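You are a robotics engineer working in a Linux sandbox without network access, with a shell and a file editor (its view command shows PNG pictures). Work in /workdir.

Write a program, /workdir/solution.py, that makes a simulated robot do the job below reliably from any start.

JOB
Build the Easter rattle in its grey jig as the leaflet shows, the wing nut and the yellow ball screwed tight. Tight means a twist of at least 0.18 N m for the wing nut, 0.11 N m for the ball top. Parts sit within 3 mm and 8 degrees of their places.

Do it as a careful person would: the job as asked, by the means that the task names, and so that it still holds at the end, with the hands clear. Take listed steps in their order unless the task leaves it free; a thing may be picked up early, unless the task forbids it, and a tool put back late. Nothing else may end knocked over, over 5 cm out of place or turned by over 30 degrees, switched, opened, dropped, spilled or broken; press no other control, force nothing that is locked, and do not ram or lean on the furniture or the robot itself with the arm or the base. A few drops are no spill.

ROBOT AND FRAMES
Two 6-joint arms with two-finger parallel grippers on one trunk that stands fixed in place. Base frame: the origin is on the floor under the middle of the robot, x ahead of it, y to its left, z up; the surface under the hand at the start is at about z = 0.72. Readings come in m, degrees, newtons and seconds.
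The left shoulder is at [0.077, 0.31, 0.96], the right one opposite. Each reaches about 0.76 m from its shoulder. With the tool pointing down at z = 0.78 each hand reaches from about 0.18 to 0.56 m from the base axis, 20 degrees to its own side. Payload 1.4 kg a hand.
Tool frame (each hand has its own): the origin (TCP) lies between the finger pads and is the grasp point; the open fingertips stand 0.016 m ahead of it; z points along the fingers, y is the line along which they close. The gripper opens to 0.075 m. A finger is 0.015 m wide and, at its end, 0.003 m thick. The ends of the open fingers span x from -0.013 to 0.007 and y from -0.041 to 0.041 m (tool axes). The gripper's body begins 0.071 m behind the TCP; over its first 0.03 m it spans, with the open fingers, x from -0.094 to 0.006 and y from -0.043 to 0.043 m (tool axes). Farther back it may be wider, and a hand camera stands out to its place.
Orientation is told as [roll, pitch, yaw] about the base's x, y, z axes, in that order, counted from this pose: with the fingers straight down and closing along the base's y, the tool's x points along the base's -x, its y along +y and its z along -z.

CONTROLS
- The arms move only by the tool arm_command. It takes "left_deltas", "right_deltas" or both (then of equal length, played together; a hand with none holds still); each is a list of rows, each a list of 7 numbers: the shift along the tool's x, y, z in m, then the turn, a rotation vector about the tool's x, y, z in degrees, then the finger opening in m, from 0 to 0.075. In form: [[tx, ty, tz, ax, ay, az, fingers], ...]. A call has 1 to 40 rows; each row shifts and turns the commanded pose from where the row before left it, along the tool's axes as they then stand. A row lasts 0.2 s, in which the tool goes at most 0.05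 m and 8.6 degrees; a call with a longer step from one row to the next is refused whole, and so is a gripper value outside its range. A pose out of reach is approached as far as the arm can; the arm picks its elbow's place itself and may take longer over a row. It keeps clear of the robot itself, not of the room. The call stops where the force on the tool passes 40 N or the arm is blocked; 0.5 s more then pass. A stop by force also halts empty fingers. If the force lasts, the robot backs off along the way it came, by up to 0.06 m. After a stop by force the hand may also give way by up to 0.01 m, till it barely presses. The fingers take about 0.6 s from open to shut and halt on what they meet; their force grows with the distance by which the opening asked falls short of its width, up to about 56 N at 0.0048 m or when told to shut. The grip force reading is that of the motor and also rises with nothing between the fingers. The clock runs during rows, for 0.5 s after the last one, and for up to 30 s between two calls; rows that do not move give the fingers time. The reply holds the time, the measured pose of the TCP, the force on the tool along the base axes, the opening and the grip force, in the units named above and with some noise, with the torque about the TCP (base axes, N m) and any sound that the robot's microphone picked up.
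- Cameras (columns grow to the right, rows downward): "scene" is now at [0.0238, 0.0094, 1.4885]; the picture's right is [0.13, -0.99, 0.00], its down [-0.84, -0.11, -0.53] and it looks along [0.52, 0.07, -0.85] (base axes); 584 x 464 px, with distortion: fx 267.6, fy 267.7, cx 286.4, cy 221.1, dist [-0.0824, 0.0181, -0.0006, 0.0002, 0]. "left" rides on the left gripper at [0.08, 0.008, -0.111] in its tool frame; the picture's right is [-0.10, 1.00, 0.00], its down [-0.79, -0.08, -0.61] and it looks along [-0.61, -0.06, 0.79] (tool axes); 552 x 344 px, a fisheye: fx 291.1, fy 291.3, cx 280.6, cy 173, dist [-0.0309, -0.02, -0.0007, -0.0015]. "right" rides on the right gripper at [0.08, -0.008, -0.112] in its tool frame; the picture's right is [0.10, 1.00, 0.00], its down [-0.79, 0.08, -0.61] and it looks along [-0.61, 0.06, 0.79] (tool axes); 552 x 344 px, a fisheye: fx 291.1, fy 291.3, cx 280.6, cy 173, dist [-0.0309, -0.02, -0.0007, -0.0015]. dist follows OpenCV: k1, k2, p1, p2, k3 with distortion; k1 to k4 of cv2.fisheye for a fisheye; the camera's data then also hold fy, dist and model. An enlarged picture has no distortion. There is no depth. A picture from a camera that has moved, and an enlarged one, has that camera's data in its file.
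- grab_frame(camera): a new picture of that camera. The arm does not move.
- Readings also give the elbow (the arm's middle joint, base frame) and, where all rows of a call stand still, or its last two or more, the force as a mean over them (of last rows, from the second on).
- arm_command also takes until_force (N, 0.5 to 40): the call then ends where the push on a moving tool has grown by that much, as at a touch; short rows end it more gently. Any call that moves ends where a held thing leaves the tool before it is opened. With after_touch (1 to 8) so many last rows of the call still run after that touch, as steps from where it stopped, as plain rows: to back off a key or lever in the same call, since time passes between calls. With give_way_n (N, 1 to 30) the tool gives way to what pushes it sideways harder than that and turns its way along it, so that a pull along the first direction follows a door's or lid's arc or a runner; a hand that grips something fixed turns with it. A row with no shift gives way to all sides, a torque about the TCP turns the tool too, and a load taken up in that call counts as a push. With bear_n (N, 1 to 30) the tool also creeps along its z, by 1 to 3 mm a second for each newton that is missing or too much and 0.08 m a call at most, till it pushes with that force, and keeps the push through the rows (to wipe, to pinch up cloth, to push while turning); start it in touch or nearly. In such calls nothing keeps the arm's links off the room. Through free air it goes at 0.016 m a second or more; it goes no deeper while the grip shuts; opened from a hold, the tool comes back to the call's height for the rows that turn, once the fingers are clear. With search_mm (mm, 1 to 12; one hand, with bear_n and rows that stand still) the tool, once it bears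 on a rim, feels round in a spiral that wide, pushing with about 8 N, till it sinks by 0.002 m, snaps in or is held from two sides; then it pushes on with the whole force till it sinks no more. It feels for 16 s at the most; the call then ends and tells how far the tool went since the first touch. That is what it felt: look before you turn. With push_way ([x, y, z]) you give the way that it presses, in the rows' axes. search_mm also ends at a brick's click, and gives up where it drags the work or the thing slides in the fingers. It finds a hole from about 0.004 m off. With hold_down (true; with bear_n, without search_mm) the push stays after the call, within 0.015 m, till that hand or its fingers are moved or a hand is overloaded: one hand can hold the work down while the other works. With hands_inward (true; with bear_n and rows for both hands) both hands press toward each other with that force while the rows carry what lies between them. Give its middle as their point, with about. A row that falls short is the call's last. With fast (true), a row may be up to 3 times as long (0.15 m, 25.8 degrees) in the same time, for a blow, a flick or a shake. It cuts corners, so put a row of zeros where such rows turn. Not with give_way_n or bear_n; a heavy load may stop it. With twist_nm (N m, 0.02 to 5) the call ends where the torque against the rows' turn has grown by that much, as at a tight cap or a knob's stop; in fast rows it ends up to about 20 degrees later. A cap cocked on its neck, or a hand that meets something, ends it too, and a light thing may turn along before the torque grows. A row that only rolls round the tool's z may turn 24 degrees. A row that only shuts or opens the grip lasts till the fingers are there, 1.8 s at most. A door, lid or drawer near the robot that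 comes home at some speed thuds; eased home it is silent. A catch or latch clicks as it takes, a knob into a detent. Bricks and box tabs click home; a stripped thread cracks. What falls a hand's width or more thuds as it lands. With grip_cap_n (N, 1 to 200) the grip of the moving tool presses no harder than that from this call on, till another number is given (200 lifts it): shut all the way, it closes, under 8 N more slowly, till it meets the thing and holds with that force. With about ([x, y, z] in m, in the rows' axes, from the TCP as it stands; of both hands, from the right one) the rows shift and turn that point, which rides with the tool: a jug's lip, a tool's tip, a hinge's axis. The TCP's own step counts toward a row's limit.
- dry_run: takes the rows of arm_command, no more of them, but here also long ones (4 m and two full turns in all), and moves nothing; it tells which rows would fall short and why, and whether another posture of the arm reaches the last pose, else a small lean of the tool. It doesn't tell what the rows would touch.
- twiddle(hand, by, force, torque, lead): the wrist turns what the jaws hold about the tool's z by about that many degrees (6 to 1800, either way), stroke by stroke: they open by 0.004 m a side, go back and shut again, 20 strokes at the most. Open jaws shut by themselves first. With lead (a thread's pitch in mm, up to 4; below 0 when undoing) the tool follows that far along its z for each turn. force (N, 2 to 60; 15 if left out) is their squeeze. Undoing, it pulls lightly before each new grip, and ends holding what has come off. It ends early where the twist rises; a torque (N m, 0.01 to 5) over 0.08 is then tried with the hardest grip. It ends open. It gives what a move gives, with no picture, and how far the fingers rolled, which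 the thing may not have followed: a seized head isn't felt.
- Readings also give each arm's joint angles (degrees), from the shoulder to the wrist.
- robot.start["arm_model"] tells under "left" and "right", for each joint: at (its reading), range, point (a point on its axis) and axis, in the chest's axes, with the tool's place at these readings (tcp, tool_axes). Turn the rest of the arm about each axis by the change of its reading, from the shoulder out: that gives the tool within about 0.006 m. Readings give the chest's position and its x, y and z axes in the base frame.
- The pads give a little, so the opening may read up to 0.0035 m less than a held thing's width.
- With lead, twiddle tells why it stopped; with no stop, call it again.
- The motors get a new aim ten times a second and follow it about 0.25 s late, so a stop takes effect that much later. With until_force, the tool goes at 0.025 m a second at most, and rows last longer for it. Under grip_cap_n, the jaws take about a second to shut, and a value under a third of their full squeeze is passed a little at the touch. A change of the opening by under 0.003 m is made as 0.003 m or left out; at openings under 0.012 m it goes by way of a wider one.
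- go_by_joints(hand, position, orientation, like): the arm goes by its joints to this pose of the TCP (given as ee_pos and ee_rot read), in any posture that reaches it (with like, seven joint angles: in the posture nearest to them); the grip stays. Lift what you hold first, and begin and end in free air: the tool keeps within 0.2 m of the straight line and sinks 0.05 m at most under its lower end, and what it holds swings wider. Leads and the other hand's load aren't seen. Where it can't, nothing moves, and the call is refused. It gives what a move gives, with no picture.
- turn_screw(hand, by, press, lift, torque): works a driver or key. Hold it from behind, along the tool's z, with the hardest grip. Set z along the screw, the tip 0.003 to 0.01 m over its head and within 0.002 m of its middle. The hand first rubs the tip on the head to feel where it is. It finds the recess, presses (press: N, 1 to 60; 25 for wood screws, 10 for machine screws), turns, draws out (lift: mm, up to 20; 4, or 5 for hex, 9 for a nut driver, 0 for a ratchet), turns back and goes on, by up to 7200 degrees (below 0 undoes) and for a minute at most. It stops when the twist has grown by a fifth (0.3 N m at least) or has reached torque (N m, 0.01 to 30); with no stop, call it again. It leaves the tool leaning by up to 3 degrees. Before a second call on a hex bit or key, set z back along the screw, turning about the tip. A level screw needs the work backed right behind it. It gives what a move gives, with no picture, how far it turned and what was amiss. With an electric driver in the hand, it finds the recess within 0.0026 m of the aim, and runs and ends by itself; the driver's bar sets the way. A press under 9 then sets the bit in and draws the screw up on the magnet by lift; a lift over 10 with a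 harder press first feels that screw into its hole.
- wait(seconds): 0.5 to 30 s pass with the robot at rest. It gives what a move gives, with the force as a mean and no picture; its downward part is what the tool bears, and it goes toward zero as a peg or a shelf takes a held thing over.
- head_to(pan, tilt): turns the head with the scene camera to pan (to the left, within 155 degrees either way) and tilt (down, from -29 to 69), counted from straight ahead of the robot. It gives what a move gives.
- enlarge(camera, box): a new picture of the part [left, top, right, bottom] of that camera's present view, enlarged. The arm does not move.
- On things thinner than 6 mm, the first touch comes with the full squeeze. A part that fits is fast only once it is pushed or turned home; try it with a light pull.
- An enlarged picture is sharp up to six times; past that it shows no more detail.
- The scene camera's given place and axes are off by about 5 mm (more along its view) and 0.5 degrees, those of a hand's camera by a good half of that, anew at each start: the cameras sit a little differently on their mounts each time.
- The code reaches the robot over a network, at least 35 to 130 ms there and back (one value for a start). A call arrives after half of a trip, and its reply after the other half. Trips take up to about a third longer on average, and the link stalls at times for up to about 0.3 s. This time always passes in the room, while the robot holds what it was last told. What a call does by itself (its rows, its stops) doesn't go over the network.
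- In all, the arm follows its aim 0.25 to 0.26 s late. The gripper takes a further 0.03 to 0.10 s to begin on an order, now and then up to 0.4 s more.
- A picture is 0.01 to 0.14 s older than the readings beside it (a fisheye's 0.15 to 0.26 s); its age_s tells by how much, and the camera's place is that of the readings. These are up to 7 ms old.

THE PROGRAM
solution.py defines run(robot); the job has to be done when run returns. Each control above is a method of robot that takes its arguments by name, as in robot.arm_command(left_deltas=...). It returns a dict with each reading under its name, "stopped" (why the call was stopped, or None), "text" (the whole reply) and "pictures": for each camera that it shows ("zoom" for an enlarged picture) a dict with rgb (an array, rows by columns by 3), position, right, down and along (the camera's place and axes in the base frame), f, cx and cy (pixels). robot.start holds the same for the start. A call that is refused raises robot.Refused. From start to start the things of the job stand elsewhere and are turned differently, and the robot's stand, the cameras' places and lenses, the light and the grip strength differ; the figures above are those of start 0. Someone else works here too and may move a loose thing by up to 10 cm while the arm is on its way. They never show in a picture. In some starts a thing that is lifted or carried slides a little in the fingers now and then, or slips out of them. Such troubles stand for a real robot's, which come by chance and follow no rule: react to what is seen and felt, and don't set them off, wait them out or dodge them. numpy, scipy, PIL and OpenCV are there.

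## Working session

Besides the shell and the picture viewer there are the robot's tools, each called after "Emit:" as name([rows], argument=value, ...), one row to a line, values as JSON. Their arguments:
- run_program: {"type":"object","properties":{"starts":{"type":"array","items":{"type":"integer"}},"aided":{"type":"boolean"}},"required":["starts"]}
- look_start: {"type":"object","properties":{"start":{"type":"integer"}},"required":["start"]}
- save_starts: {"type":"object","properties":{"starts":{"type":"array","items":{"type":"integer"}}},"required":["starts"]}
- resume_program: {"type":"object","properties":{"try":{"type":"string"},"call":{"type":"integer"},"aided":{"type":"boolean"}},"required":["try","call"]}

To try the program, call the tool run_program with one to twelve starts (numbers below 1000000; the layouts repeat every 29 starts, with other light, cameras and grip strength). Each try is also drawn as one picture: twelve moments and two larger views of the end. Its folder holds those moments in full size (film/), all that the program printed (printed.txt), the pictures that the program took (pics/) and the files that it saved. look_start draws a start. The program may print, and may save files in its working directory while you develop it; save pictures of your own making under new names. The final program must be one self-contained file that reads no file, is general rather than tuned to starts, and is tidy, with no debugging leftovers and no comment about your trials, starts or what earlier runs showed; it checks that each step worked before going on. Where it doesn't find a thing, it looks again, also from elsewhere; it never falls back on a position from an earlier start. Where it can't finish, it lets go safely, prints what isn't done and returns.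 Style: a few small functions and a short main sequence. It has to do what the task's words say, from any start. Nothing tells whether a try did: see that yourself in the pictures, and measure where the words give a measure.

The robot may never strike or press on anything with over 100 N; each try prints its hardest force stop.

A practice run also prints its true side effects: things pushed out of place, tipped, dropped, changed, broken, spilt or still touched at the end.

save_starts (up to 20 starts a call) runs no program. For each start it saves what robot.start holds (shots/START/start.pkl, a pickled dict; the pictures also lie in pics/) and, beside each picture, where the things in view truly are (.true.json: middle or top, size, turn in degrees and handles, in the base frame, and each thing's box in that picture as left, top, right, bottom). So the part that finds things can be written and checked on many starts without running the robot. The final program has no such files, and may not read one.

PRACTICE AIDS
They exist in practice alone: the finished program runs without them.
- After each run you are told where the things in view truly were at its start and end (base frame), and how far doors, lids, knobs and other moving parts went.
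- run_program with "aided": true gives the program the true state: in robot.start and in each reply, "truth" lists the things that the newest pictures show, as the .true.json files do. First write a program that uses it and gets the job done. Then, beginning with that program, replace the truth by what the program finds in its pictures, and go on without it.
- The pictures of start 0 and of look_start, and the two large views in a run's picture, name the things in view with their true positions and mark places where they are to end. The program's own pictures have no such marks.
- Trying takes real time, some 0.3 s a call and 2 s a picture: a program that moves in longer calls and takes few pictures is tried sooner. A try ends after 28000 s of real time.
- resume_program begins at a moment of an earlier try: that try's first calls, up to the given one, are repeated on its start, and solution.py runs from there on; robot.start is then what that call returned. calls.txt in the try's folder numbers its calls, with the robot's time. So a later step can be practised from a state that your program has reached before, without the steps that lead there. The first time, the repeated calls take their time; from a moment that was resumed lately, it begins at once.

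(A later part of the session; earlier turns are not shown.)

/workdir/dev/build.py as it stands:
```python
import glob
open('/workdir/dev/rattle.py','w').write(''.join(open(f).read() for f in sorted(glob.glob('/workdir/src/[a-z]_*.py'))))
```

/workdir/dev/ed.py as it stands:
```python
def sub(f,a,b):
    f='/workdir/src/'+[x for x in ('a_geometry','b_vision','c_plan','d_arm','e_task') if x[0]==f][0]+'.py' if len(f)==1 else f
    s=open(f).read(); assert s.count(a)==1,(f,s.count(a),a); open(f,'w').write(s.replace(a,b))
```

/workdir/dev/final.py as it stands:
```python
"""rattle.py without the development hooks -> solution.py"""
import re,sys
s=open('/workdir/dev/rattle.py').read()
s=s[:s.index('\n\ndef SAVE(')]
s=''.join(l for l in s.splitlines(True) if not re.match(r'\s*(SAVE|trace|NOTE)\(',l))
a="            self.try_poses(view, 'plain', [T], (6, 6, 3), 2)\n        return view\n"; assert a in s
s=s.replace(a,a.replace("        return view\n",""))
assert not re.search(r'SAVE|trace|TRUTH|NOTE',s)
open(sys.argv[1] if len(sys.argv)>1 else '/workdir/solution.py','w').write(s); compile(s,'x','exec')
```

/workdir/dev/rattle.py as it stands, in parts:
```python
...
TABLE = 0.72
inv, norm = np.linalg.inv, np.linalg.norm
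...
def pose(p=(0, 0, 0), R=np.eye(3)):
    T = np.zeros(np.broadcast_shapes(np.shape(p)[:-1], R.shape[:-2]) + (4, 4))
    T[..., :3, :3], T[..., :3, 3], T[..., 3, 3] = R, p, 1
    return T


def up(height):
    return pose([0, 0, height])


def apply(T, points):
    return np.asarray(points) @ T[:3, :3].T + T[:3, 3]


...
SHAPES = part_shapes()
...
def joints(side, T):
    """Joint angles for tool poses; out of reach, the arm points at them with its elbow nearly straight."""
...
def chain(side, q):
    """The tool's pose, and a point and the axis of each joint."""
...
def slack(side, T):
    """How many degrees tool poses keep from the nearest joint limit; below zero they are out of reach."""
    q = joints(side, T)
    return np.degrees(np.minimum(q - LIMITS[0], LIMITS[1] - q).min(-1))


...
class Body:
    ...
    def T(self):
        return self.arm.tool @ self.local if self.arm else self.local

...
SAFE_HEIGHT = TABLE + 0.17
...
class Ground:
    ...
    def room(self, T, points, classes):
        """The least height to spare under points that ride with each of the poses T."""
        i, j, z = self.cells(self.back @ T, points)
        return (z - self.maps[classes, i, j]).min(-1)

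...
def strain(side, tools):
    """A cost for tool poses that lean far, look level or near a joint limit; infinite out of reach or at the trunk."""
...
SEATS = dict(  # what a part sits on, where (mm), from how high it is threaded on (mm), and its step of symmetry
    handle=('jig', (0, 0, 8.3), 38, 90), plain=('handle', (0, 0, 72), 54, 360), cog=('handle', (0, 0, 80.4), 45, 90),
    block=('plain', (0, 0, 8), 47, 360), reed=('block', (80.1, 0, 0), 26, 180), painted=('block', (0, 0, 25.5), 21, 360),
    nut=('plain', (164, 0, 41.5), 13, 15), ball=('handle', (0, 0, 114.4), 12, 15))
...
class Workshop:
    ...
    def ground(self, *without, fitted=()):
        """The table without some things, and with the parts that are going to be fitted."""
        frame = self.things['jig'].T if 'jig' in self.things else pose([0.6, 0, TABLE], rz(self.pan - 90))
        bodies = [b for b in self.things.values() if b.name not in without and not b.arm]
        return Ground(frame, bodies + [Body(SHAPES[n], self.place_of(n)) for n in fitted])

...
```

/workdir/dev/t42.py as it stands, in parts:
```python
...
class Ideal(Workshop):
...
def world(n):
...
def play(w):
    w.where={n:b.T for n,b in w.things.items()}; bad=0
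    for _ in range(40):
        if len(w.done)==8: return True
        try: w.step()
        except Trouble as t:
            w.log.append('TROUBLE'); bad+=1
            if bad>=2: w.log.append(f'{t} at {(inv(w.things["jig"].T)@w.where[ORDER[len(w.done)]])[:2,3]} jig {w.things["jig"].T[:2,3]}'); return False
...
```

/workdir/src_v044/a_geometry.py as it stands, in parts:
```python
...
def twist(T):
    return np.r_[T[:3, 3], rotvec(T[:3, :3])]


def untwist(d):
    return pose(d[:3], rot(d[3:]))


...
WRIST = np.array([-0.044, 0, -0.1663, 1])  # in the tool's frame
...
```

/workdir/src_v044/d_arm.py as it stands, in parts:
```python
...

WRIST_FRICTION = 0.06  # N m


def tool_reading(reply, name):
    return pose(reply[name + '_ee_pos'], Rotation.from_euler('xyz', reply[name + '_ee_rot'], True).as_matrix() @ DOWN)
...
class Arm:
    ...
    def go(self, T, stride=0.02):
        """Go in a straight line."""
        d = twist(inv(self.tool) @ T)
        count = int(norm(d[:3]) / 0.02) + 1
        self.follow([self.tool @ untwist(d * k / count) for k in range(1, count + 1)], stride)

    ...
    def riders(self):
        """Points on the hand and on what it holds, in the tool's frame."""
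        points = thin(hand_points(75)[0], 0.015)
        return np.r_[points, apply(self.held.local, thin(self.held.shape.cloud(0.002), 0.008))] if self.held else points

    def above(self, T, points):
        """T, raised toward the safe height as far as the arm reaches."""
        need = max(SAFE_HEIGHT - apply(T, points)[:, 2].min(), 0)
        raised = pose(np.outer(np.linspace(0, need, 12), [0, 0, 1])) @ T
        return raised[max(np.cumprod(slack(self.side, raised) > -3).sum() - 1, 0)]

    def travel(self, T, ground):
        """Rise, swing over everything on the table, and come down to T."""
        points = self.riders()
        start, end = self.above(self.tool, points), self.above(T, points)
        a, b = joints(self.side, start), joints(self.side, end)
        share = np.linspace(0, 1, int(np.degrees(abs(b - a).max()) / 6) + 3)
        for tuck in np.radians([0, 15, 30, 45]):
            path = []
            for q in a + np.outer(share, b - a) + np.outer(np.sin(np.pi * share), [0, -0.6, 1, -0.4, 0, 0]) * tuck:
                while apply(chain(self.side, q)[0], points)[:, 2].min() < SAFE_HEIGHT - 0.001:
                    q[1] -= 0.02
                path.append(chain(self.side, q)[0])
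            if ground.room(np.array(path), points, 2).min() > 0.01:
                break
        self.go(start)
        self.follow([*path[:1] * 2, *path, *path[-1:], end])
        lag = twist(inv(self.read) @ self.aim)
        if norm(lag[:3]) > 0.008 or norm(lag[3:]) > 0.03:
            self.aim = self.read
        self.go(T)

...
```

```bash
cd /workdir/dev; export PYTHONPATH=.:$PYTHONPATH OMP_NUM_THREADS=1 OPENBLAS_NUM_THREADS=1; python - <<'E'
from ed import sub
s=open('/workdir/src/d_arm.py').read()
old=s[s.index('    def above(self, T, points):'):s.index('        self.go(start)\n')]
new='''    def above(self, T, points, height=SAFE_HEIGHT):
        """T, raised toward a height as far as the arm reaches."""
        need = max(height - apply(T, points)[:, 2].min(), 0)
        raised = pose(np.outer(np.linspace(0, need, 12), [0, 0, 1])) @ T
        return raised[max(np.cumprod(slack(self.side, raised) > -3).sum() - 1, 0)]

    def swing(self, T, points, height, tuck):
        """Poses that lead by the joints from above the tool to above T, at a height and with the elbow tucked in."""
        start, end = self.above(self.tool, points, height), self.above(T, points, height)
        a, b = joints(self.side, start), joints(self.side, end)
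        share, path = np.linspace(0, 1, int(np.degrees(abs(b - a).max()) / 6) + 3), []
        for q in a + np.outer(share, b - a) + np.outer(np.sin(np.pi * share), [0, -0.6, 1, -0.4, 0, 0]) * tuck:
            while apply(chain(self.side, q)[0], points)[:, 2].min() < height - 0.001:
                q[1] -= 0.02
            path.append(chain(self.side, q)[0])
        return np.array([start, *path, end])

    def route(self, T, ground):
        """A clear swing toward T. A small part, which could roll away, is carried no higher than need be."""
        points = self.riders()
        for height in LOW_HEIGHTS if self.held and self.held.shape.size < 0.1 else ():
            path = self.swing(T, points, height, 0)
            if ground.room(BERTH[:, None] @ path, points, 2).min() > 0.025 and strain(self.side, path).max() < np.inf:
                return path
        for tuck in np.radians([0, 15, 30, 45]):
            path = self.swing(T, points, SAFE_HEIGHT, tuck)
            if ground.room(path[1:-1], points, 2).min() > 0.01:
                break
        return path

    def travel(self, T, ground):
        """Rise, swing over what stands on the table, and come down to T."""
        start, *path, end = self.route(T, ground)
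'''
sub('d',old,new)
sub('d',"WRIST_FRICTION = 0.06  # N m\n","""WRIST_FRICTION = 0.06  # N m
LOW_HEIGHTS = (TABLE + 0.06, TABLE + 0.09, TABLE + 0.12)
BERTH = pose(0.02 * np.mgrid[-2:3, -2:3, :1].reshape(3, -1).T)  # a low route has to be clear with all these shifts
""")
E
python build.py
cat > t43.py <<'E'
import t42,sys,time
from t42 import *
def low(s,arm,T):
    arm.tool=up(.035)@arm.tool; t=time.time(); p=arm.route(T,s.ground()); t=time.time()-t
    z=np.array([apply(P@arm.held.local,arm.held.shape.middle)[2] for P in p])-TABLE
    if arm.held.shape.size<.1: s.log[-1]+=f'(z {z[0]*100:.0f}/{z.mean()*100:.0f}/{z.max()*100:.0f} {t:.1f}s)'
a,b=Ideal.set_down,Ideal.fit
def sd(s,arm,spot): low(s,arm,up(.025)@spot@inv(arm.held.local)); a(s,arm,spot)
def ft(s,arm,seat): low(s,arm,arm.above(up(SEATS[arm.held.name][2]/1000)@seat@inv(arm.held.local),arm.riders())); b(s,arm,seat)
Ideal.set_down,Ideal.fit=sd,ft
for n in sys.argv[1:]:
    w=world(int(n)); ok=play(w); print(n,ok,' '.join(l for l in w.log if '(' in l),flush=True)
E
nproc; python -c "
from rattle import *
print({k:round(v.size,3) for k,v in SHAPES.items()})"; for n in 22 16 19 24 0 8; do timeout 500 python t43.py $n & done; wait
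```

```text
1
{'jig': np.float64(0.286), 'rack': np.float64(0.24), 'rest': np.float64(0.199), 'handle': np.float64(0.129), 'plain': np.float64(0.211), 'cog': np.float64(0.064), 'block': np.float64(0.076), 'reed': np.float64(0.132), 'painted': np.float64(0.204), 'nut': np.float64(0.041), 'ball': np.float64(0.051)}
24 True cog:l(z 18/18/18 0.1s) block:l(z 18/19/19 0.1s) nut:r(z 18/19/20 0.2s)>table nut:r(z 18/18/19 0.1s) ball:l(z 18/18/18 0.1s)
8 True ball:l(z 12/18/20 0.2s)>table cog:l(z 18/19/19 0.1s) block:l(z 18/19/20 0.1s) nut:l(z 18/18/19 0.1s)>table nut:l(z 18/18/19 0.1s) ball:l(z 18/18/19 0.1s)
22 True nut:l(z 13/13/13 0.2s)>table cog:l(z 13/16/18 0.1s) block:r(z 18/19/20 0.2s) nut:r(z 7/8/9 0.1s)>table nut:r(z 18/18/19 0.1s) ball:r(z 18/19/19 0.1s)
16 True cog:l(z 18/19/19 0.1s) block:r(z 15/18/19 0.1s)>table block:r(z 18/18/18 0.1s) nut:l(z 7/8/9 0.1s)>table nut:l(z 18/18/19 0.0s) ball:l(z 18/19/19 0.1s)
19 True nut:r(z 13/14/15 0.2s)>table cog:l(z 18/18/19 0.1s) block:l(z 10/11/11 0.1s)>table block:r(z 18/19/19 0.1s) nut:r(z 17/18/19 0.1s) ball:l(z 13/17/19 0.0s)
0 True nut:l(z 13/13/14 0.2s)>table cog:l(z 18/18/19 0.1s) block:l(z 18/19/20 0.1s) nut:r(z 13/13/14 0.0s)>table nut:r(z 18/18/19 0.0s) ball:l(z 13/17/18 0.0s)
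```

```bash
cd /workdir/dev; export PYTHONPATH=.:$PYTHONPATH OMP_NUM_THREADS=1 OPENBLAS_NUM_THREADS=1; cp ../src_v044/d_arm.py ../src/d_arm.py; python - <<'E'
from ed import sub
sub('d','''    def above(self, T, points):
        """T, raised toward the safe height as far as the arm reaches."""
        need = max(SAFE_HEIGHT - apply(T, points)[:, 2].min(), 0)
        raised = pose(np.outer(np.linspace(0, need, 12), [0, 0, 1])) @ T
''','''    def shortfall(self, T, points, ground):
        """How far T lies too low for travel. A small part, which could roll away, is carried close over the ground."""
        need = SAFE_HEIGHT - apply(T, points)[:, 2].min()
        if ground and self.held and self.held.shape.size < 0.1:
            need = min(need, LOW_PASS - ground.room(BERTH @ T, points, 2).min())
        return max(need, 0)

    def above(self, T, points, ground=None):
        """T, raised toward the height for travel as far as the arm reaches."""
        raised = pose(np.outer(np.linspace(0, self.shortfall(T, points, ground), 12), [0, 0, 1])) @ T
''')
sub('d',"self.above(self.tool, points), self.above(T, points)\n","self.above(self.tool, points, ground), self.above(T, points, ground)\n")
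sub('d',"while apply(chain(self.side, q)[0], points)[:, 2].min() < SAFE_HEIGHT - 0.001:","while self.shortfall(chain(self.side, q)[0], points, ground) > 0.001:")
sub('d',"WRIST_FRICTION = 0.06  # N m\n","""WRIST_FRICTION = 0.06  # N m
LOW_PASS = 0.055  # how high a low route passes over everything within its berth
BERTH = pose(0.015 * np.mgrid[-3:4, -3:4, :1].reshape(3, -1).T)
""")
E
python build.py
cat > t43.py <<'E'
import t42,sys,time
from t42 import *
def low(s,arm,T):
    arm.tool=up(.035)@arm.tool; t=time.time(); got=[]; arm.go=lambda *a:0; arm.follow=got.extend; g=s.ground(); arm.travel(T,g); t=time.time()-t
    p=np.array([A@untwist(twist(inv(A)@B)*k/6) for A,B in zip(got,got[1:]) for k in range(6)])
    z=np.array([apply(P@arm.held.local,arm.held.shape.middle)[2] for P in p])-TABLE
    sh=pose(0.015*np.mgrid[-1:2,-1:2,:1].reshape(3,-1).T)
    w=p[:,:3]@WRIST; trunk=((w[:,0]>.21)|(abs(w[:,1])>.17)|(w[:,2]>.93)).all()
    if arm.held.shape.size<.1: s.log[-1]+=f'(z {z[0]*100:.0f}/{z.mean()*100:.0f}/{z.max()*100:.0f} room {min(g.room(S@p,arm.riders(),2).min() for S in sh)*100:.1f} sl {slack(arm.side,p).min():.0f}{"" if trunk else " TRUNK"})'
a,b=Ideal.set_down,Ideal.fit
def sd(s,arm,spot): low(s,arm,up(.025)@spot@inv(arm.held.local)); a(s,arm,spot)
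def ft(s,arm,seat): low(s,arm,arm.above(up(SEATS[arm.held.name][2]/1000)@seat@inv(arm.held.local),arm.riders())); b(s,arm,seat)
Ideal.set_down,Ideal.fit=sd,ft
for n in sys.argv[1:]:
    w=world(int(n)); ok=play(w); print(n,ok,' '.join(l for l in w.log if '(' in l),flush=True)
E
timeout 560 python t43.py 22 16 19 24 0 8 4 15 17 18 20 21 23 25 26
```

```text
22 True nut:l(z 15/13/16 room 5.5 sl 13)>table cog:l(z 8/14/19 room 3.1 sl 9) block:r(z 8/13/20 room 3.0 sl -1) nut:r(z 7/8/9 room 5.4 sl 16)>table nut:r(z 12/17/19 room 3.1 sl 12) ball:r(z 18/19/19 room 2.7 sl 8)
16 True cog:l(z 9/16/19 room 3.1 sl 24) block:r(z 19/18/19 room 3.5 sl 2)>table block:r(z 7/17/19 room 3.1 sl 21) nut:l(z 8/8/9 room 5.4 sl 27)>table nut:l(z 7/14/19 room 3.1 sl 19) ball:l(z 10/16/19 room 3.1 sl 19)
19 True nut:r(z 15/14/17 room 5.6 sl 17)>table cog:l(z 10/15/19 room 3.1 sl 14) block:l(z 12/11/13 room 7.8 sl 40)>table block:r(z 9/17/19 room 3.1 sl 13) nut:r(z 9/14/19 room 3.1 sl 17) ball:l(z 7/15/19 room 3.1 sl 20)
24 True cog:l(z 16/18/19 room 3.1 sl 12) block:l(z 16/18/19 room 3.0 sl 7) nut:r(z 13/13/19 room 6.7 sl 20)>table nut:r(z 15/17/19 room 3.1 sl 11) ball:l(z 18/18/18 room 3.1 sl 14)
0 True nut:l(z 17/15/17 room 6.2 sl -3)>table cog:l(z 16/18/19 room 3.1 sl 16) block:l(z 12/18/19 room 3.0 sl 3) nut:l(z 16/11/16 room 5.5 sl 20)>table nut:r(z 14/17/19 room 3.1 sl 3) ball:l(z 7/16/19 room 3.0 sl 14)
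8 True ball:l(z 18/15/18 room 5.4 sl 1)>table cog:l(z 11/16/19 room 3.1 sl 17) block:l(z 9/16/19 room 3.1 sl 22) nut:l(z 12/14/17 room 7.7 sl 10)>table nut:l(z 13/17/19 room 3.0 sl 19) ball:l(z 10/17/19 room 3.1 sl 15)
4 True cog:l(z 18/19/19 room 3.1 sl 12) block:l(z 19/18/20 room 3.6 sl -1)>table block:r(z 10/16/20 room 3.1 sl 9) nut:l(z 8/11/18 room 5.5 sl 38)>table nut:l(z 14/17/19 room 3.1 sl 15) ball:l(z 13/17/19 room 3.1 sl 14)
15 True cog:l(z 15/18/19 room 3.1 sl 1) block:r(z 13/10/13 room 5.5 sl 12)>table block:r(z 14/16/19 room 3.1 sl 5) nut:l(z 7/11/17 room 5.5 sl 19)>table nut:l(z 7/16/19 room 3.1 sl 15) ball:l(z 10/18/19 room 3.1 sl 14)
17 True cog:l(z 18/19/19 room 3.1 sl 31) block:r(z 9/17/19 room 3.1 sl 9) nut:l(z 7/8/8 room 5.4 sl 32)>table nut:r(z 7/16/19 room 3.1 sl 17) ball:r(z 18/18/18 room 3.1 sl 15)
18 True cog:l(z 16/17/19 room 3.1 sl -3) block:r(z 18/15/19 room 3.3 sl 44)>table block:r(z 11/16/20 room 3.1 sl 13) nut:l(z 8/8/9 room 5.4 sl 31)>table nut:r(z 13/17/19 room 3.1 sl 5) ball:l(z 10/16/19 room 3.1 sl 16)
20 True block:l(z 19/14/19 room 5.6 sl 3)>table cog:l(z 10/16/19 room 3.1 sl 21) block:l(z 9/16/19 room 3.0 sl 21) nut:l(z 10/12/19 room 5.4 sl 25)>table nut:l(z 15/18/19 room 3.1 sl 15) ball:r(z 7/12/19 room 2.8 sl 10)>table ball:l(z 13/18/19 room 3.0 sl 10)
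21 True cog:l(z 14/18/19 room 3.1 sl 16) block:l(z 7/10/12 room 5.5 sl 18)>table block:r(z 11/17/19 room 3.1 sl 9) nut:l(z 10/15/20 room 5.5 sl 30)>table nut:l(z 14/17/19 room 3.1 sl 15) ball:r(z 19/19/19 room 2.5 sl -1)
23 True nut:l(z 18/13/18 room 5.5 sl -2)>table cog:l(z 18/18/18 room 3.1 sl 26) block:r(z 20/18/20 room 3.0 sl 3)>table block:r(z 13/17/19 room 3.1 sl 9) nut:l(z 7/9/12 room 5.6 sl 28)>table nut:l(z 15/17/19 room 3.1 sl 12) ball:l(z 18/19/19 room 3.1 sl 14)
25 True cog:l(z 8/15/19 room 3.1 sl 21) block:r(z 19/18/20 room 3.7 sl -0)>table block:l(z 13/18/20 room 3.1 sl 22) nut:l(z 18/14/19 room 4.9 sl 10)>table nut:l(z 12/16/19 room 3.1 sl 19) ball:l(z 18/19/19 room 3.0 sl 4)
26 True cog:l(z 10/16/19 room 3.1 sl 19) block:l(z 18/17/20 room 3.1 sl 2) nut:l(z 8/8/8 room 5.4 sl 27)>table nut:l(z 13/17/19 room 3.1 sl 17) ball:l(z 18/19/19 room 3.1 sl 2)
```

```bash
cd /workdir/dev; export PYTHONPATH=.:$PYTHONPATH; python build.py; python final.py; cd ..; cp -r src src_v049; diff dev/final_v045.py solution.py; rm -rf runs/045_*/pics; du -sh .
```

```text
885a886,887
> LOW_PASS = 0.055  # how high a low route passes over everything within its berth
> BERTH = pose(0.015 * np.mgrid[-3:4, -3:4, :1].reshape(3, -1).T)
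1064,1067c1066,1075
<     def above(self, T, points):
<         """T, raised toward the safe height as far as the arm reaches."""
<         need = max(SAFE_HEIGHT - apply(T, points)[:, 2].min(), 0)
<         raised = pose(np.outer(np.linspace(0, need, 12), [0, 0, 1])) @ T
---
>     def shortfall(self, T, points, ground):
>         """How far T lies too low for travel. A small part, which could roll away, is carried close over the ground."""
>         need = SAFE_HEIGHT - apply(T, points)[:, 2].min()
>         if ground and self.held and self.held.shape.size < 0.1:
>             need = min(need, LOW_PASS - ground.room(BERTH @ T, points, 2).min())
>         return max(need, 0)
> 
>     def above(self, T, points, ground=None):
>         """T, raised toward the height for travel as far as the arm reaches."""
>         raised = pose(np.outer(np.linspace(0, self.shortfall(T, points, ground), 12), [0, 0, 1])) @ T
1073c1081
<         start, end = self.above(self.tool, points), self.above(T, points)
---
>         start, end = self.above(self.tool, points, ground), self.above(T, points, ground)
1079c1087
<                 while apply(chain(self.side, q)[0], points)[:, 2].min() < SAFE_HEIGHT - 0.001:
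---
>                 while self.shortfall(chain(self.side, q)[0], points, ground) > 0.001:
575M	.
```

Emit:
run_program(starts=[312,290,321,351,381,412,442,473,503,533,564,595])

```text
start 312: the program ran to its end; ended at 1658 s after 1497 calls; force stops 0; side effects: none; picture: runs/049_start312/film.png
truly, at the start (base frame, m): rattle handle middle [0.449, -0.179, 0.789], turned -87.0 degrees; plain cheek middle [0.623, 0.132, 0.755], turned -80.0 degrees; cog wheel middle [0.448, 0.35, 0.732], turned -153.0 degrees; slotted end block middle [0.58, -0.377, 0.733], turned 105.0 degrees; wooden reed middle [0.465, -0.273, 0.753], turned -87.0 degrees; painted cheek middle [0.554, 0.305, 0.738], turned -107.0 degrees; wing nut middle [0.508, -0.065, 0.727], turned -152.0 degrees; ball top middle [0.558, -0.177, 0.734], turned -33.0 degrees; rooster body middle [0.487, -0.595, 0.746], turned -90.0 degrees; rattle parts block middle [0.433, -0.24, 0.735], turned -87.0 degrees; cheek rest middle [0.597, 0.292, 0.727], turned -107.0 degrees; cart wheel middle [0.61, -0.52, 0.769], turned -90.0 degrees; cart wheel middle [0.61, -0.585, 0.769], turned -90.0 degrees
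truly, at the end (base frame, m): rattle handle middle [0.565, 0.07, 0.791], turned -2.0 degrees; plain cheek middle [0.565, -0.009, 0.827], turned -90.0 degrees; cog wheel middle [0.565, 0.07, 0.821], turned 177.0 degrees; slotted end block middle [0.565, -0.079, 0.821], turned -90.0 degrees; wooden reed middle [0.564, -0.011, 0.82], turned 91.0 degrees; painted cheek middle [0.565, -0.008, 0.837], turned -90.0 degrees; wing nut middle [0.566, -0.095, 0.85], turned 71.0 degrees; ball top middle [0.565, 0.07, 0.857], turned -95.0 degrees; rooster body middle [0.487, -0.595, 0.746], turned -90.0 degrees; rattle parts block middle [0.432, -0.239, 0.735], turned -87.0 degrees; axle block middle [0.49, -0.74, 0.741], turned -90.0 degrees
The nut is tight at 0.27 N m.
The ball is tight at 0.21 N m.
The rattle is built.

start 290: the program ran to its end; ended at 1942 s after 1675 calls; force stops 0; side effects: none; picture: runs/049_start290/film.png
truly, at the start (base frame, m): rattle handle middle [0.563, -0.235, 0.789], turned -117.0 degrees; plain cheek middle [0.488, 0.42, 0.751], turned -146.0 degrees; cog wheel middle [0.453, 0.203, 0.732], turned -121.0 degrees; slotted end block middle [0.401, 0.065, 0.733], turned -40.0 degrees; wooden reed middle [0.528, -0.324, 0.753], turned -117.0 degrees; painted cheek middle [0.343, 0.388, 0.738], turned -89.0 degrees; wing nut middle [0.573, 0.175, 0.727], turned -139.0 degrees; ball top middle [0.323, 0.212, 0.734], turned 169.0 degrees; cheek rest middle [0.388, 0.389, 0.727], turned -89.0 degrees; rattle parts block middle [0.518, -0.279, 0.735], turned -117.0 degrees; cart wheel middle [0.56, -0.47, 0.769], turned -90.0 degrees; rooster body middle [0.437, -0.545, 0.746], turned -90.0 degrees
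truly, at the end (base frame, m): rattle handle middle [0.515, 0.12, 0.791], turned -92.0 degrees; plain cheek middle [0.515, 0.042, 0.827], turned -90.0 degrees; cog wheel middle [0.515, 0.12, 0.82], turned 179.0 degrees; slotted end block middle [0.515, -0.029, 0.821], turned -90.0 degrees; wooden reed middle [0.515, 0.038, 0.82], turned -90.0 degrees; painted cheek middle [0.514, 0.042, 0.837], turned -90.0 degrees; wing nut middle [0.514, -0.044, 0.85], turned -125.0 degrees; ball top middle [0.515, 0.12, 0.857], turned -161.0 degrees; rooster body middle [0.437, -0.545, 0.746], turned -90.0 degrees; cheek rest middle [0.391, 0.386, 0.727], turned -90.0 degrees; axle block middle [0.44, -0.69, 0.741], turned -90.0 degrees; cart wheel middle [0.56, -0.47, 0.769], turned -90.0 degrees; cart wheel middle [0.56, -0.535, 0.769], turned -90.0 degrees; linchpin middle [0.56, -0.595, 0.746], turned -90.0 degrees; wheel parts block middle [0.56, -0.585, 0.731], turned -90.0 degrees; linchpin middle [0.56, -0.645, 0.746], turned -90.0 degrees
The nut is tight at 0.25 N m.
The ball is tight at 0.19 N m.
The rattle is built.

start 321: the program ran to its end; ended at 1490 s after 1404 calls; force stops 0; side effects: none; picture: runs/049_start321/film.png
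truly, at the start (base frame, m): rattle handle middle [0.379, -0.185, 0.789], turned -84.0 degrees; plain cheek middle [0.576, 0.224, 0.756], turned -47.0 degrees; cog wheel middle [0.335, 0.093, 0.732], turned 11.0 degrees; slotted end block middle [0.348, -0.05, 0.733], turned 142.0 degrees; wooden reed middle [0.4, -0.278, 0.753], turned -84.0 degrees; painted cheek middle [0.428, 0.202, 0.738], turned -83.0 degrees; wing nut middle [0.333, 0.219, 0.727], turned -117.0 degrees; ball top middle [0.617, -0.058, 0.734], turned 3.0 degrees; rattle parts block middle [0.366, -0.247, 0.735], turned -84.0 degrees; cheek rest middle [0.473, 0.208, 0.727], turned -83.0 degrees
truly, at the end (base frame, m): rattle handle middle [0.515, 0.07, 0.791], turned -92.0 degrees; plain cheek middle [0.515, -0.008, 0.827], turned -90.0 degrees; cog wheel middle [0.515, 0.07, 0.82], turned -3.0 degrees; slotted end block middle [0.515, -0.078, 0.821], turned -90.0 degrees; wooden reed middle [0.516, -0.011, 0.82], turned 89.0 degrees; painted cheek middle [0.515, -0.008, 0.837], turned -90.0 degrees; wing nut middle [0.515, -0.094, 0.85], turned -14.0 degrees; ball top middle [0.515, 0.07, 0.857], turned -44.0 degrees; rooster body middle [0.437, -0.595, 0.746], turned -90.0 degrees; rattle parts block middle [0.366, -0.246, 0.735], turned -84.0 degrees; axle block middle [0.44, -0.74, 0.741], turned -90.0 degrees; cart wheel middle [0.56, -0.52, 0.769], turned -90.0 degrees; cart wheel middle [0.56, -0.585, 0.769], turned -90.0 degrees; linchpin middle [0.56, -0.645, 0.746], turned -90.0 degrees; wheel parts block middle [0.56, -0.635, 0.731], turned -90.0 degrees
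The nut is tight at 0.30 N m.
The ball is tight at 0.25 N m.
The rattle is built.

start 351: the program ran to its end; ended at 1479 s after 1362 calls; force stops 0; side effects: none; picture: runs/049_start351/film.png
truly, at the start (base frame, m): rattle handle middle [0.478, -0.137, 0.789], turned -98.0 degrees; plain cheek middle [0.608, 0.489, 0.756], turned -5.0 degrees; cog wheel middle [0.452, -0.032, 0.732], turned 155.0 degrees; slotted end block middle [0.576, -0.135, 0.733], turned -135.0 degrees; wooden reed middle [0.474, -0.233, 0.753], turned -98.0 degrees; painted cheek middle [0.464, 0.487, 0.738], turned -105.0 degrees; wing nut middle [0.399, 0.284, 0.727], turned -45.0 degrees; ball top middle [0.433, 0.074, 0.734], turned 53.0 degrees; rooster body middle [0.487, -0.495, 0.746], turned -90.0 degrees; axle block middle [0.49, -0.64, 0.741], turned -90.0 degrees; cart wheel middle [0.61, -0.485, 0.769], turned -90.0 degrees; cart wheel middle [0.61, -0.42, 0.769], turned -90.0 degrees; rattle parts block middle [0.449, -0.194, 0.735], turned -98.0 degrees; linchpin middle [0.61, -0.545, 0.746], turned -90.0 degrees; wheel parts block middle [0.61, -0.535, 0.731], turned -90.0 degrees; linchpin middle [0.61, -0.595, 0.746], turned -90.0 degrees
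truly, at the end (base frame, m): rattle handle middle [0.565, 0.17, 0.791], turned -92.0 degrees; plain cheek middle [0.565, 0.091, 0.827], turned -90.0 degrees; cog wheel middle [0.565, 0.17, 0.82], turned 177.0 degrees; slotted end block middle [0.565, 0.021, 0.821], turned -91.0 degrees; wooden reed middle [0.566, 0.088, 0.82], turned 89.0 degrees; painted cheek middle [0.565, 0.092, 0.837], turned -90.0 degrees; wing nut middle [0.565, 0.005, 0.85], turned -5.0 degrees; ball top middle [0.565, 0.17, 0.857], turned 123.0 degrees; rooster body middle [0.487, -0.495, 0.746], turned -90.0 degrees; axle block middle [0.49, -0.64, 0.741], turned -90.0 degrees; cheek rest middle [0.507, 0.476, 0.727], turned -105.0 degrees; cart wheel middle [0.61, -0.485, 0.769], turned -90.0 degrees; rattle parts block middle [0.448, -0.193, 0.735], turned -98.0 degrees; cart wheel middle [0.61, -0.42, 0.769], turned -90.0 degrees; linchpin middle [0.61, -0.545, 0.746], turned -90.0 degrees
The nut is tight at 0.26 N m.
The ball is tight at 0.20 N m.
The rattle is built.

start 381: the program ran to its end; ended at 1556 s after 1419 calls; force stops 0; side effects: none; picture: runs/049_start381/film.png
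truly, at the start (base frame, m): rattle handle middle [0.465, -0.165, 0.789], turned -92.0 degrees; plain cheek middle [0.525, 0.354, 0.761], turned 78.0 degrees; cog wheel middle [0.622, 0.232, 0.732], turned 86.0 degrees; slotted end block middle [0.61, 0.161, 0.733], turned 23.0 degrees; wooden reed middle [0.471, -0.26, 0.753], turned -92.0 degrees; painted cheek middle [0.455, 0.416, 0.738], turned -111.0 degrees; wing nut middle [0.381, 0.171, 0.727], turned -48.0 degrees; ball top middle [0.381, 0.066, 0.734], turned -148.0 degrees; rattle parts block middle [0.443, -0.224, 0.735], turned -92.0 degrees; cheek rest middle [0.497, 0.4, 0.727], turned -111.0 degrees
truly, at the end (base frame, m): rattle handle middle [0.515, 0.12, 0.791], turned -92.0 degrees; plain cheek middle [0.515, 0.041, 0.827], turned -90.0 degrees; cog wheel middle [0.515, 0.12, 0.82], turned -3.0 degrees; slotted end block middle [0.515, -0.028, 0.821], turned -90.0 degrees; wooden reed middle [0.515, 0.039, 0.82], turned -90.0 degrees; painted cheek middle [0.515, 0.042, 0.837], turned -90.0 degrees; wing nut middle [0.515, -0.045, 0.85], turned -7.0 degrees; ball top middle [0.515, 0.12, 0.857], turned -165.0 degrees; rooster body middle [0.437, -0.545, 0.746], turned -90.0 degrees; axle block middle [0.44, -0.69, 0.741], turned -90.0 degrees; cart wheel middle [0.56, -0.47, 0.769], turned -90.0 degrees; cart wheel middle [0.56, -0.535, 0.769], turned -90.0 degrees; cheek rest middle [0.497, 0.4, 0.727], turned -111.0 degrees; linchpin middle [0.56, -0.595, 0.746], turned -90.0 degrees; rattle parts block middle [0.442, -0.224, 0.735], turned -92.0 degrees; wheel parts block middle [0.56, -0.585, 0.731], turned -90.0 degrees
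The nut is tight at 0.31 N m.
The ball is tight at 0.23 N m.
The rattle is built.

start 412: the program ran to its end; ended at 1499 s after 1418 calls; force stops 0; side effects: none; picture: runs/049_start412/film.png
truly, at the start (base frame, m): rattle handle middle [0.498, -0.207, 0.789], turned -92.0 degrees; plain cheek middle [0.548, 0.256, 0.751], turned -106.0 degrees; cog wheel middle [0.433, 0.202, 0.732], turned 26.0 degrees; slotted end block middle [0.376, 0.072, 0.733], turned 109.0 degrees; wooden reed middle [0.506, -0.302, 0.753], turned -92.0 degrees; painted cheek middle [0.354, 0.349, 0.738], turned -79.0 degrees; wing nut middle [0.632, -0.001, 0.727], turned -79.0 degrees; ball top middle [0.324, 0.168, 0.734], turned 170.0 degrees; rattle parts block middle [0.477, -0.266, 0.735], turned -92.0 degrees; cart wheel middle [0.56, -0.47, 0.769], turned -90.0 degrees; cheek rest middle [0.398, 0.358, 0.727], turned -79.0 degrees; rooster body middle [0.437, -0.545, 0.746], turned -90.0 degrees; cart wheel middle [0.56, -0.535, 0.769], turned -90.0 degrees
truly, at the end (base frame, m): rattle handle middle [0.515, 0.12, 0.791], turned -92.0 degrees; plain cheek middle [0.515, 0.041, 0.827], turned -90.0 degrees; cog wheel middle [0.515, 0.119, 0.821], turned 88.0 degrees; slotted end block middle [0.515, -0.028, 0.821], turned -90.0 degrees; wooden reed middle [0.515, 0.039, 0.82], turned 90.0 degrees; painted cheek middle [0.515, 0.041, 0.837], turned -90.0 degrees; wing nut middle [0.515, -0.045, 0.85], turned 18.0 degrees; ball top middle [0.515, 0.12, 0.857], turned -133.0 degrees; rooster body middle [0.437, -0.545, 0.746], turned -90.0 degrees; cheek rest middle [0.399, 0.358, 0.727], turned -79.0 degrees; axle block middle [0.44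, -0.69, 0.741], turned -90.0 degrees; cart wheel middle [0.56, -0.47, 0.769], turned -90.0 degrees; cart wheel middle [0.56, -0.535, 0.769], turned -90.0 degrees; rattle parts block middle [0.477, -0.266, 0.735], turned -91.0 degrees; linchpin middle [0.56, -0.595, 0.746], turned -90.0 degrees; wheel parts block middle [0.56, -0.585, 0.731], turned -90.0 degrees
The nut is tight at 0.30 N m.
The ball is tight at 0.21 N m.
The rattle is built.

start 442: the program ran to its end; ended at 1820 s after 1756 calls; force stops 0; side effects: none; picture: runs/049_start442/film.png
truly, at the start (base frame, m): rattle handle middle [0.405, -0.107, 0.789], turned -97.0 degrees; plain cheek middle [0.54, 0.39, 0.756], turned 27.0 degrees; cog wheel middle [0.379, -0.002, 0.732], turned 46.0 degrees; slotted end block middle [0.483, 0.271, 0.733], turned 2.0 degrees; wooden reed middle [0.402, -0.202, 0.753], turned -97.0 degrees; painted cheek middle [0.387, 0.42, 0.738], turned -99.0 degrees; wing nut middle [0.338, 0.211, 0.727], turned 41.0 degrees; ball top middle [0.586, -0.09, 0.734], turned 65.0 degrees; rattle parts block middle [0.377, -0.164, 0.735], turned -97.0 degrees; cheek rest middle [0.431, 0.413, 0.727], turned -99.0 degrees
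truly, at the end (base frame, m): rattle handle middle [0.515, 0.12, 0.791], turned -92.0 degrees; plain cheek middle [0.515, 0.042, 0.827], turned -90.0 degrees; cog wheel middle [0.515, 0.12, 0.82], turned -3.0 degrees; slotted end block middle [0.516, -0.028, 0.821], turned -90.0 degrees; wooden reed middle [0.515, 0.039, 0.82], turned -90.0 degrees; painted cheek middle [0.515, 0.042, 0.837], turned -90.0 degrees; wing nut middle [0.515, -0.044, 0.85], turned -97.0 degrees; ball top middle [0.515, 0.12, 0.857], turned 34.0 degrees; rooster body middle [0.437, -0.545, 0.746], turned -90.0 degrees; cheek rest middle [0.433, 0.411, 0.727], turned -99.0 degrees; axle block middle [0.44, -0.69, 0.741], turned -90.0 degrees; cart wheel middle [0.56, -0.47, 0.769], turned -90.0 degrees; cart wheel middle [0.56, -0.535, 0.769], turned -90.0 degrees; linchpin middle [0.56, -0.595, 0.746], turned -90.0 degrees; wheel parts block middle [0.56, -0.585, 0.731], turned -90.0 degrees; rattle parts block middle [0.377, -0.164, 0.735], turned -97.0 degrees
Trouble: the left arm was stopped: stopped in row 2 (left hand): the held thing left the tool; the commanded pose is now the measured one
The nut is tight at 0.42 N m.
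The ball is tight at 0.21 N m.
The rattle is built.

start 473: the program ran to its end; ended at 1492 s after 1386 calls; force stops 0; side effects: none; picture: runs/049_start473/film.png
truly, at the start (base frame, m): rattle handle middle [0.409, -0.238, 0.789], turned -96.0 degrees; plain cheek middle [0.559, 0.388, 0.761], turned 111.0 degrees; cog wheel middle [0.347, 0.203, 0.732], turned 3.0 degrees; slotted end block middle [0.391, 0.013, 0.733], turned 117.0 degrees; wooden reed middle [0.409, -0.334, 0.753], turned -96.0 degrees; painted cheek middle [0.494, 0.317, 0.738], turned -72.0 degrees; wing nut middle [0.634, 0.037, 0.727], turned -127.0 degrees; ball top middle [0.556, 0.169, 0.734], turned -33.0 degrees; rattle parts block middle [0.383, -0.296, 0.735], turned -96.0 degrees; cheek rest middle [0.537, 0.331, 0.727], turned -72.0 degrees
truly, at the end (base frame, m): rattle handle middle [0.515, 0.07, 0.791], turned -92.0 degrees; plain cheek middle [0.515, -0.008, 0.827], turned -90.0 degrees; cog wheel middle [0.515, 0.07, 0.82], turned -3.0 degrees; slotted end block middle [0.515, -0.079, 0.821], turned -90.0 degrees; wooden reed middle [0.516, -0.012, 0.82], turned 89.0 degrees; painted cheek middle [0.515, -0.008, 0.837], turned -90.0 degrees; wing nut middle [0.515, -0.094, 0.85], turned -95.0 degrees; ball top middle [0.515, 0.07, 0.857], turned -40.0 degrees; rooster body middle [0.437, -0.595, 0.746], turned -90.0 degrees; rattle parts block middle [0.382, -0.296, 0.735], turned -96.0 degrees; cart wheel middle [0.56, -0.52, 0.769], turned -90.0 degrees; axle block middle [0.44, -0.74, 0.741], turned -90.0 degrees; cart wheel middle [0.56, -0.585, 0.769], turned -90.0 degrees; linchpin middle [0.56, -0.645, 0.746], turned -90.0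 degrees; wheel parts block middle [0.56, -0.635, 0.731], turned -90.0 degrees; linchpin middle [0.56, -0.695, 0.746], turned -90.0 degrees
The nut is tight at 0.26 N m.
The ball is tight at 0.33 N m.
The rattle is built.

start 503: the program ran to its end; ended at 2206 s after 1548 calls; force stops 0; side effects: none; picture: runs/049_start503/film.png
truly, at the start (base frame, m): rattle handle middle [0.547, -0.271, 0.789], turned -115.0 degrees; plain cheek middle [0.562, 0.418, 0.755], turned -106.0 degrees; cog wheel middle [0.418, 0.163, 0.732], turned -64.0 degrees; slotted end block middle [0.384, -0.093, 0.733], turned -10.0 degrees; wooden reed middle [0.515, -0.361, 0.753], turned -115.0 degrees; painted cheek middle [0.433, 0.351, 0.738], turned -81.0 degrees; wing nut middle [0.603, 0.117, 0.727], turned -127.0 degrees; ball top middle [0.421, -0.01, 0.734], turned -132.0 degrees; rattle parts block middle [0.503, -0.316, 0.735], turned -115.0 degrees; cheek rest middle [0.478, 0.358, 0.727], turned -81.0 degrees; cart wheel middle [0.56, -0.52, 0.769], turned -90.0 degrees
truly, at the end (base frame, m): rattle handle middle [0.515, 0.07, 0.791], turned -91.0 degrees; plain cheek middle [0.356, -0.34, 0.747], turned 96.0 degrees; cog wheel middle [0.418, 0.163, 0.732], turned -64.0 degrees; slotted end block middle [0.384, -0.093, 0.733], turned -10.0 degrees; wooden reed middle [0.515, -0.361, 0.753], turned -115.0 degrees; painted cheek middle [0.433, 0.351, 0.738], turned -81.0 degrees; wing nut middle [0.603, 0.117, 0.727], turned -127.0 degrees; ball top middle [0.421, -0.01, 0.734], turned -132.0 degrees; rooster body middle [0.437, -0.595, 0.746], turned -90.0 degrees; cart wheel middle [0.56, -0.52, 0.769], turned -90.0 degrees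; axle block middle [0.44, -0.74, 0.741], turned -90.0 degrees; cheek rest middle [0.478, 0.358, 0.727], turned -81.0 degrees; cart wheel middle [0.56, -0.585, 0.769], turned -90.0 degrees; rattle parts block middle [0.503, -0.316, 0.735], turned -115.0 degrees; linchpin middle [0.56, -0.645, 0.746], turned -90.0 degrees; wheel parts block middle [0.56, -0.635, 0.731], turned -90.0 degrees
Not done: plain, cog, block, reed, painted, nut, ball

start 533: the program ran to its end; ended at 1464 s after 1347 calls; force stops 0; side effects: none; picture: runs/049_start533/film.png
truly, at the start (base frame, m): rattle handle middle [0.497, -0.067, 0.789], turned -81.0 degrees; plain cheek middle [0.616, 0.296, 0.751], turned -179.0 degrees; cog wheel middle [0.362, 0.169, 0.732], turned 96.0 degrees; slotted end block middle [0.44, 0.141, 0.733], turned 163.0 degrees; wooden reed middle [0.522, -0.159, 0.753], turned -81.0 degrees; painted cheek middle [0.397, 0.48, 0.738], turned -75.0 degrees; wing nut middle [0.511, 0.025, 0.727], turned 76.0 degrees; ball top middle [0.39, 0.31, 0.734], turned -95.0 degrees; rattle parts block middle [0.487, -0.13, 0.735], turned -81.0 degrees
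truly, at the end (base frame, m): rattle handle middle [0.565, 0.22, 0.791], turned -2.0 degrees; plain cheek middle [0.565, 0.141, 0.827], turned -90.0 degrees; cog wheel middle [0.565, 0.22, 0.821], turned 88.0 degrees; slotted end block middle [0.565, 0.071, 0.821], turned -90.0 degrees; wooden reed middle [0.566, 0.139, 0.82], turned -91.0 degrees; painted cheek middle [0.565, 0.142, 0.837], turned -90.0 degrees; wing nut middle [0.566, 0.055, 0.85], turned -7.0 degrees; ball top middle [0.565, 0.22, 0.857], turned -66.0 degrees; rooster body middle [0.487, -0.445, 0.746], turned -90.0 degrees; axle block middle [0.49, -0.59, 0.741], turned -90.0 degrees; cheek rest middle [0.44, 0.492, 0.727], turned -75.0 degrees; cart wheel middle [0.61, -0.435, 0.769], turned -90.0 degrees; linchpin middle [0.61, -0.495, 0.746], turned -90.0 degrees; linchpin middle [0.61, -0.545, 0.746], turned -90.0 degrees; cart wheel middle [0.61, -0.37, 0.769], turned -90.0 degrees; drawbar grip middle [0.61, -0.595, 0.755], turned -90.0 degrees
The nut is tight at 0.27 N m.
The ball is tight at 0.19 N m.
The rattle is built.

start 564: the program ran to its end; ended at 1566 s after 1455 calls; force stops 0; side effects: none; picture: runs/049_start564/film.png
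truly, at the start (base frame, m): rattle handle middle [0.295, -0.379, 0.789], turned -107.0 degrees; plain cheek middle [0.721, -0.124, 0.761], turned 14.0 degrees; cog wheel middle [0.493, -0.161, 0.732], turned -151.0 degrees; slotted end block middle [0.477, -0.433, 0.733], turned -122.0 degrees; wooden reed middle [0.278, -0.473, 0.753], turned -107.0 degrees; painted cheek middle [0.664, -0.012, 0.738], turned -129.0 degrees; wing nut middle [0.527, -0.35, 0.727], turned 104.0 degrees; ball top middle [0.362, -0.216, 0.734], turned 89.0 degrees; rattle parts block middle [0.259, -0.431, 0.735], turned -107.0 degrees; cart wheel middle [0.205, -0.658, 0.769], turned -135.0 degrees; rooster body middle [0.065, -0.623, 0.746], turned -135.0 degrees; cart wheel middle [0.159, -0.704, 0.769], turned -135.0 degrees
truly, at the end (base frame, m): rattle handle middle [0.591, -0.208, 0.791], turned 43.0 degrees; plain cheek middle [0.535, -0.264, 0.827], turned -135.0 degrees; cog wheel middle [0.591, -0.208, 0.82], turned -138.0 degrees; slotted end block middle [0.485, -0.313, 0.821], turned -136.0 degrees; wooden reed middle [0.533, -0.266, 0.82], turned 44.0 degrees; painted cheek middle [0.535, -0.263, 0.837], turned -135.0 degrees; wing nut middle [0.474, -0.324, 0.85], turned -22.0 degrees; ball top middle [0.591, -0.208, 0.857], turned -13.0 degrees; cart wheel middle [0.205, -0.658, 0.769], turned -135.0 degrees; rooster body middle [0.065, -0.623, 0.746], turned -135.0 degrees; cart wheel middle [0.159, -0.704, 0.769], turned -135.0 degrees; rattle parts block middle [0.259, -0.431, 0.735], turned -107.0 degrees; wheel parts block middle [0.124, -0.739, 0.731], turned -135.0 degrees; linchpin middle [0.082, -0.781, 0.746], turned -135.0 degrees; axle block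 middle [-0.035, -0.728, 0.741], turned -135.0 degrees; drawbar grip middle [0.046, -0.817, 0.755], turned -135.0 degrees
The nut is tight at 0.26 N m.
The ball is tight at 0.26 N m.
The rattle is built.

start 595: the program ran to its end; ended at 1798 s after 1596 calls; force stops 0; side effects: none; picture: runs/049_start595/film.png
truly, at the start (base frame, m): rattle handle middle [0.383, -0.183, 0.789], turned -81.0 degrees; plain cheek middle [0.604, 0.299, 0.747], turned 70.0 degrees; cog wheel middle [0.4, -0.078, 0.732], turned 176.0 degrees; slotted end block middle [0.54, -0.174, 0.733], turned 43.0 degrees; wooden reed middle [0.407, -0.275, 0.753], turned -81.0 degrees; painted cheek middle [0.492, 0.409, 0.738], turned -109.0 degrees; wing nut middle [0.344, 0.308, 0.727], turned -41.0 degrees; ball top middle [0.475, 0.233, 0.734], turned 95.0 degrees; rattle parts block middle [0.372, -0.245, 0.735], turned -81.0 degrees; cheek rest middle [0.535, 0.395, 0.727], turned -109.0 degrees
truly, at the end (base frame, m): rattle handle middle [0.515, 0.12, 0.791], turned -92.0 degrees; plain cheek middle [0.515, 0.042, 0.827], turned -90.0 degrees; cog wheel middle [0.515, 0.12, 0.82], turned -93.0 degrees; slotted end block middle [0.515, -0.028, 0.821], turned -90.0 degrees; wooden reed middle [0.515, 0.039, 0.82], turned 90.0 degrees; painted cheek middle [0.515, 0.042, 0.837], turned -90.0 degrees; wing nut middle [0.515, -0.044, 0.85], turned -7.0 degrees; ball top middle [0.515, 0.12, 0.857], turned 128.0 degrees; rooster body middle [0.437, -0.545, 0.746], turned -90.0 degrees; rattle parts block middle [0.372, -0.245, 0.735], turned -81.0 degrees; axle block middle [0.44, -0.69, 0.741], turned -90.0 degrees; cart wheel middle [0.56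, -0.47, 0.769], turned -90.0 degrees; cart wheel middle [0.56, -0.535, 0.769], turned -90.0 degrees; linchpin middle [0.56, -0.595, 0.746], turned -90.0 degrees; wheel parts block middle [0.56, -0.585, 0.731], turned -90.0 degrees; linchpin middle [0.56, -0.645, 0.746], turned -90.0 degrees
The nut is tight at 0.33 N m.
The ball is tight at 0.28 N m.
The rattle is built.
```

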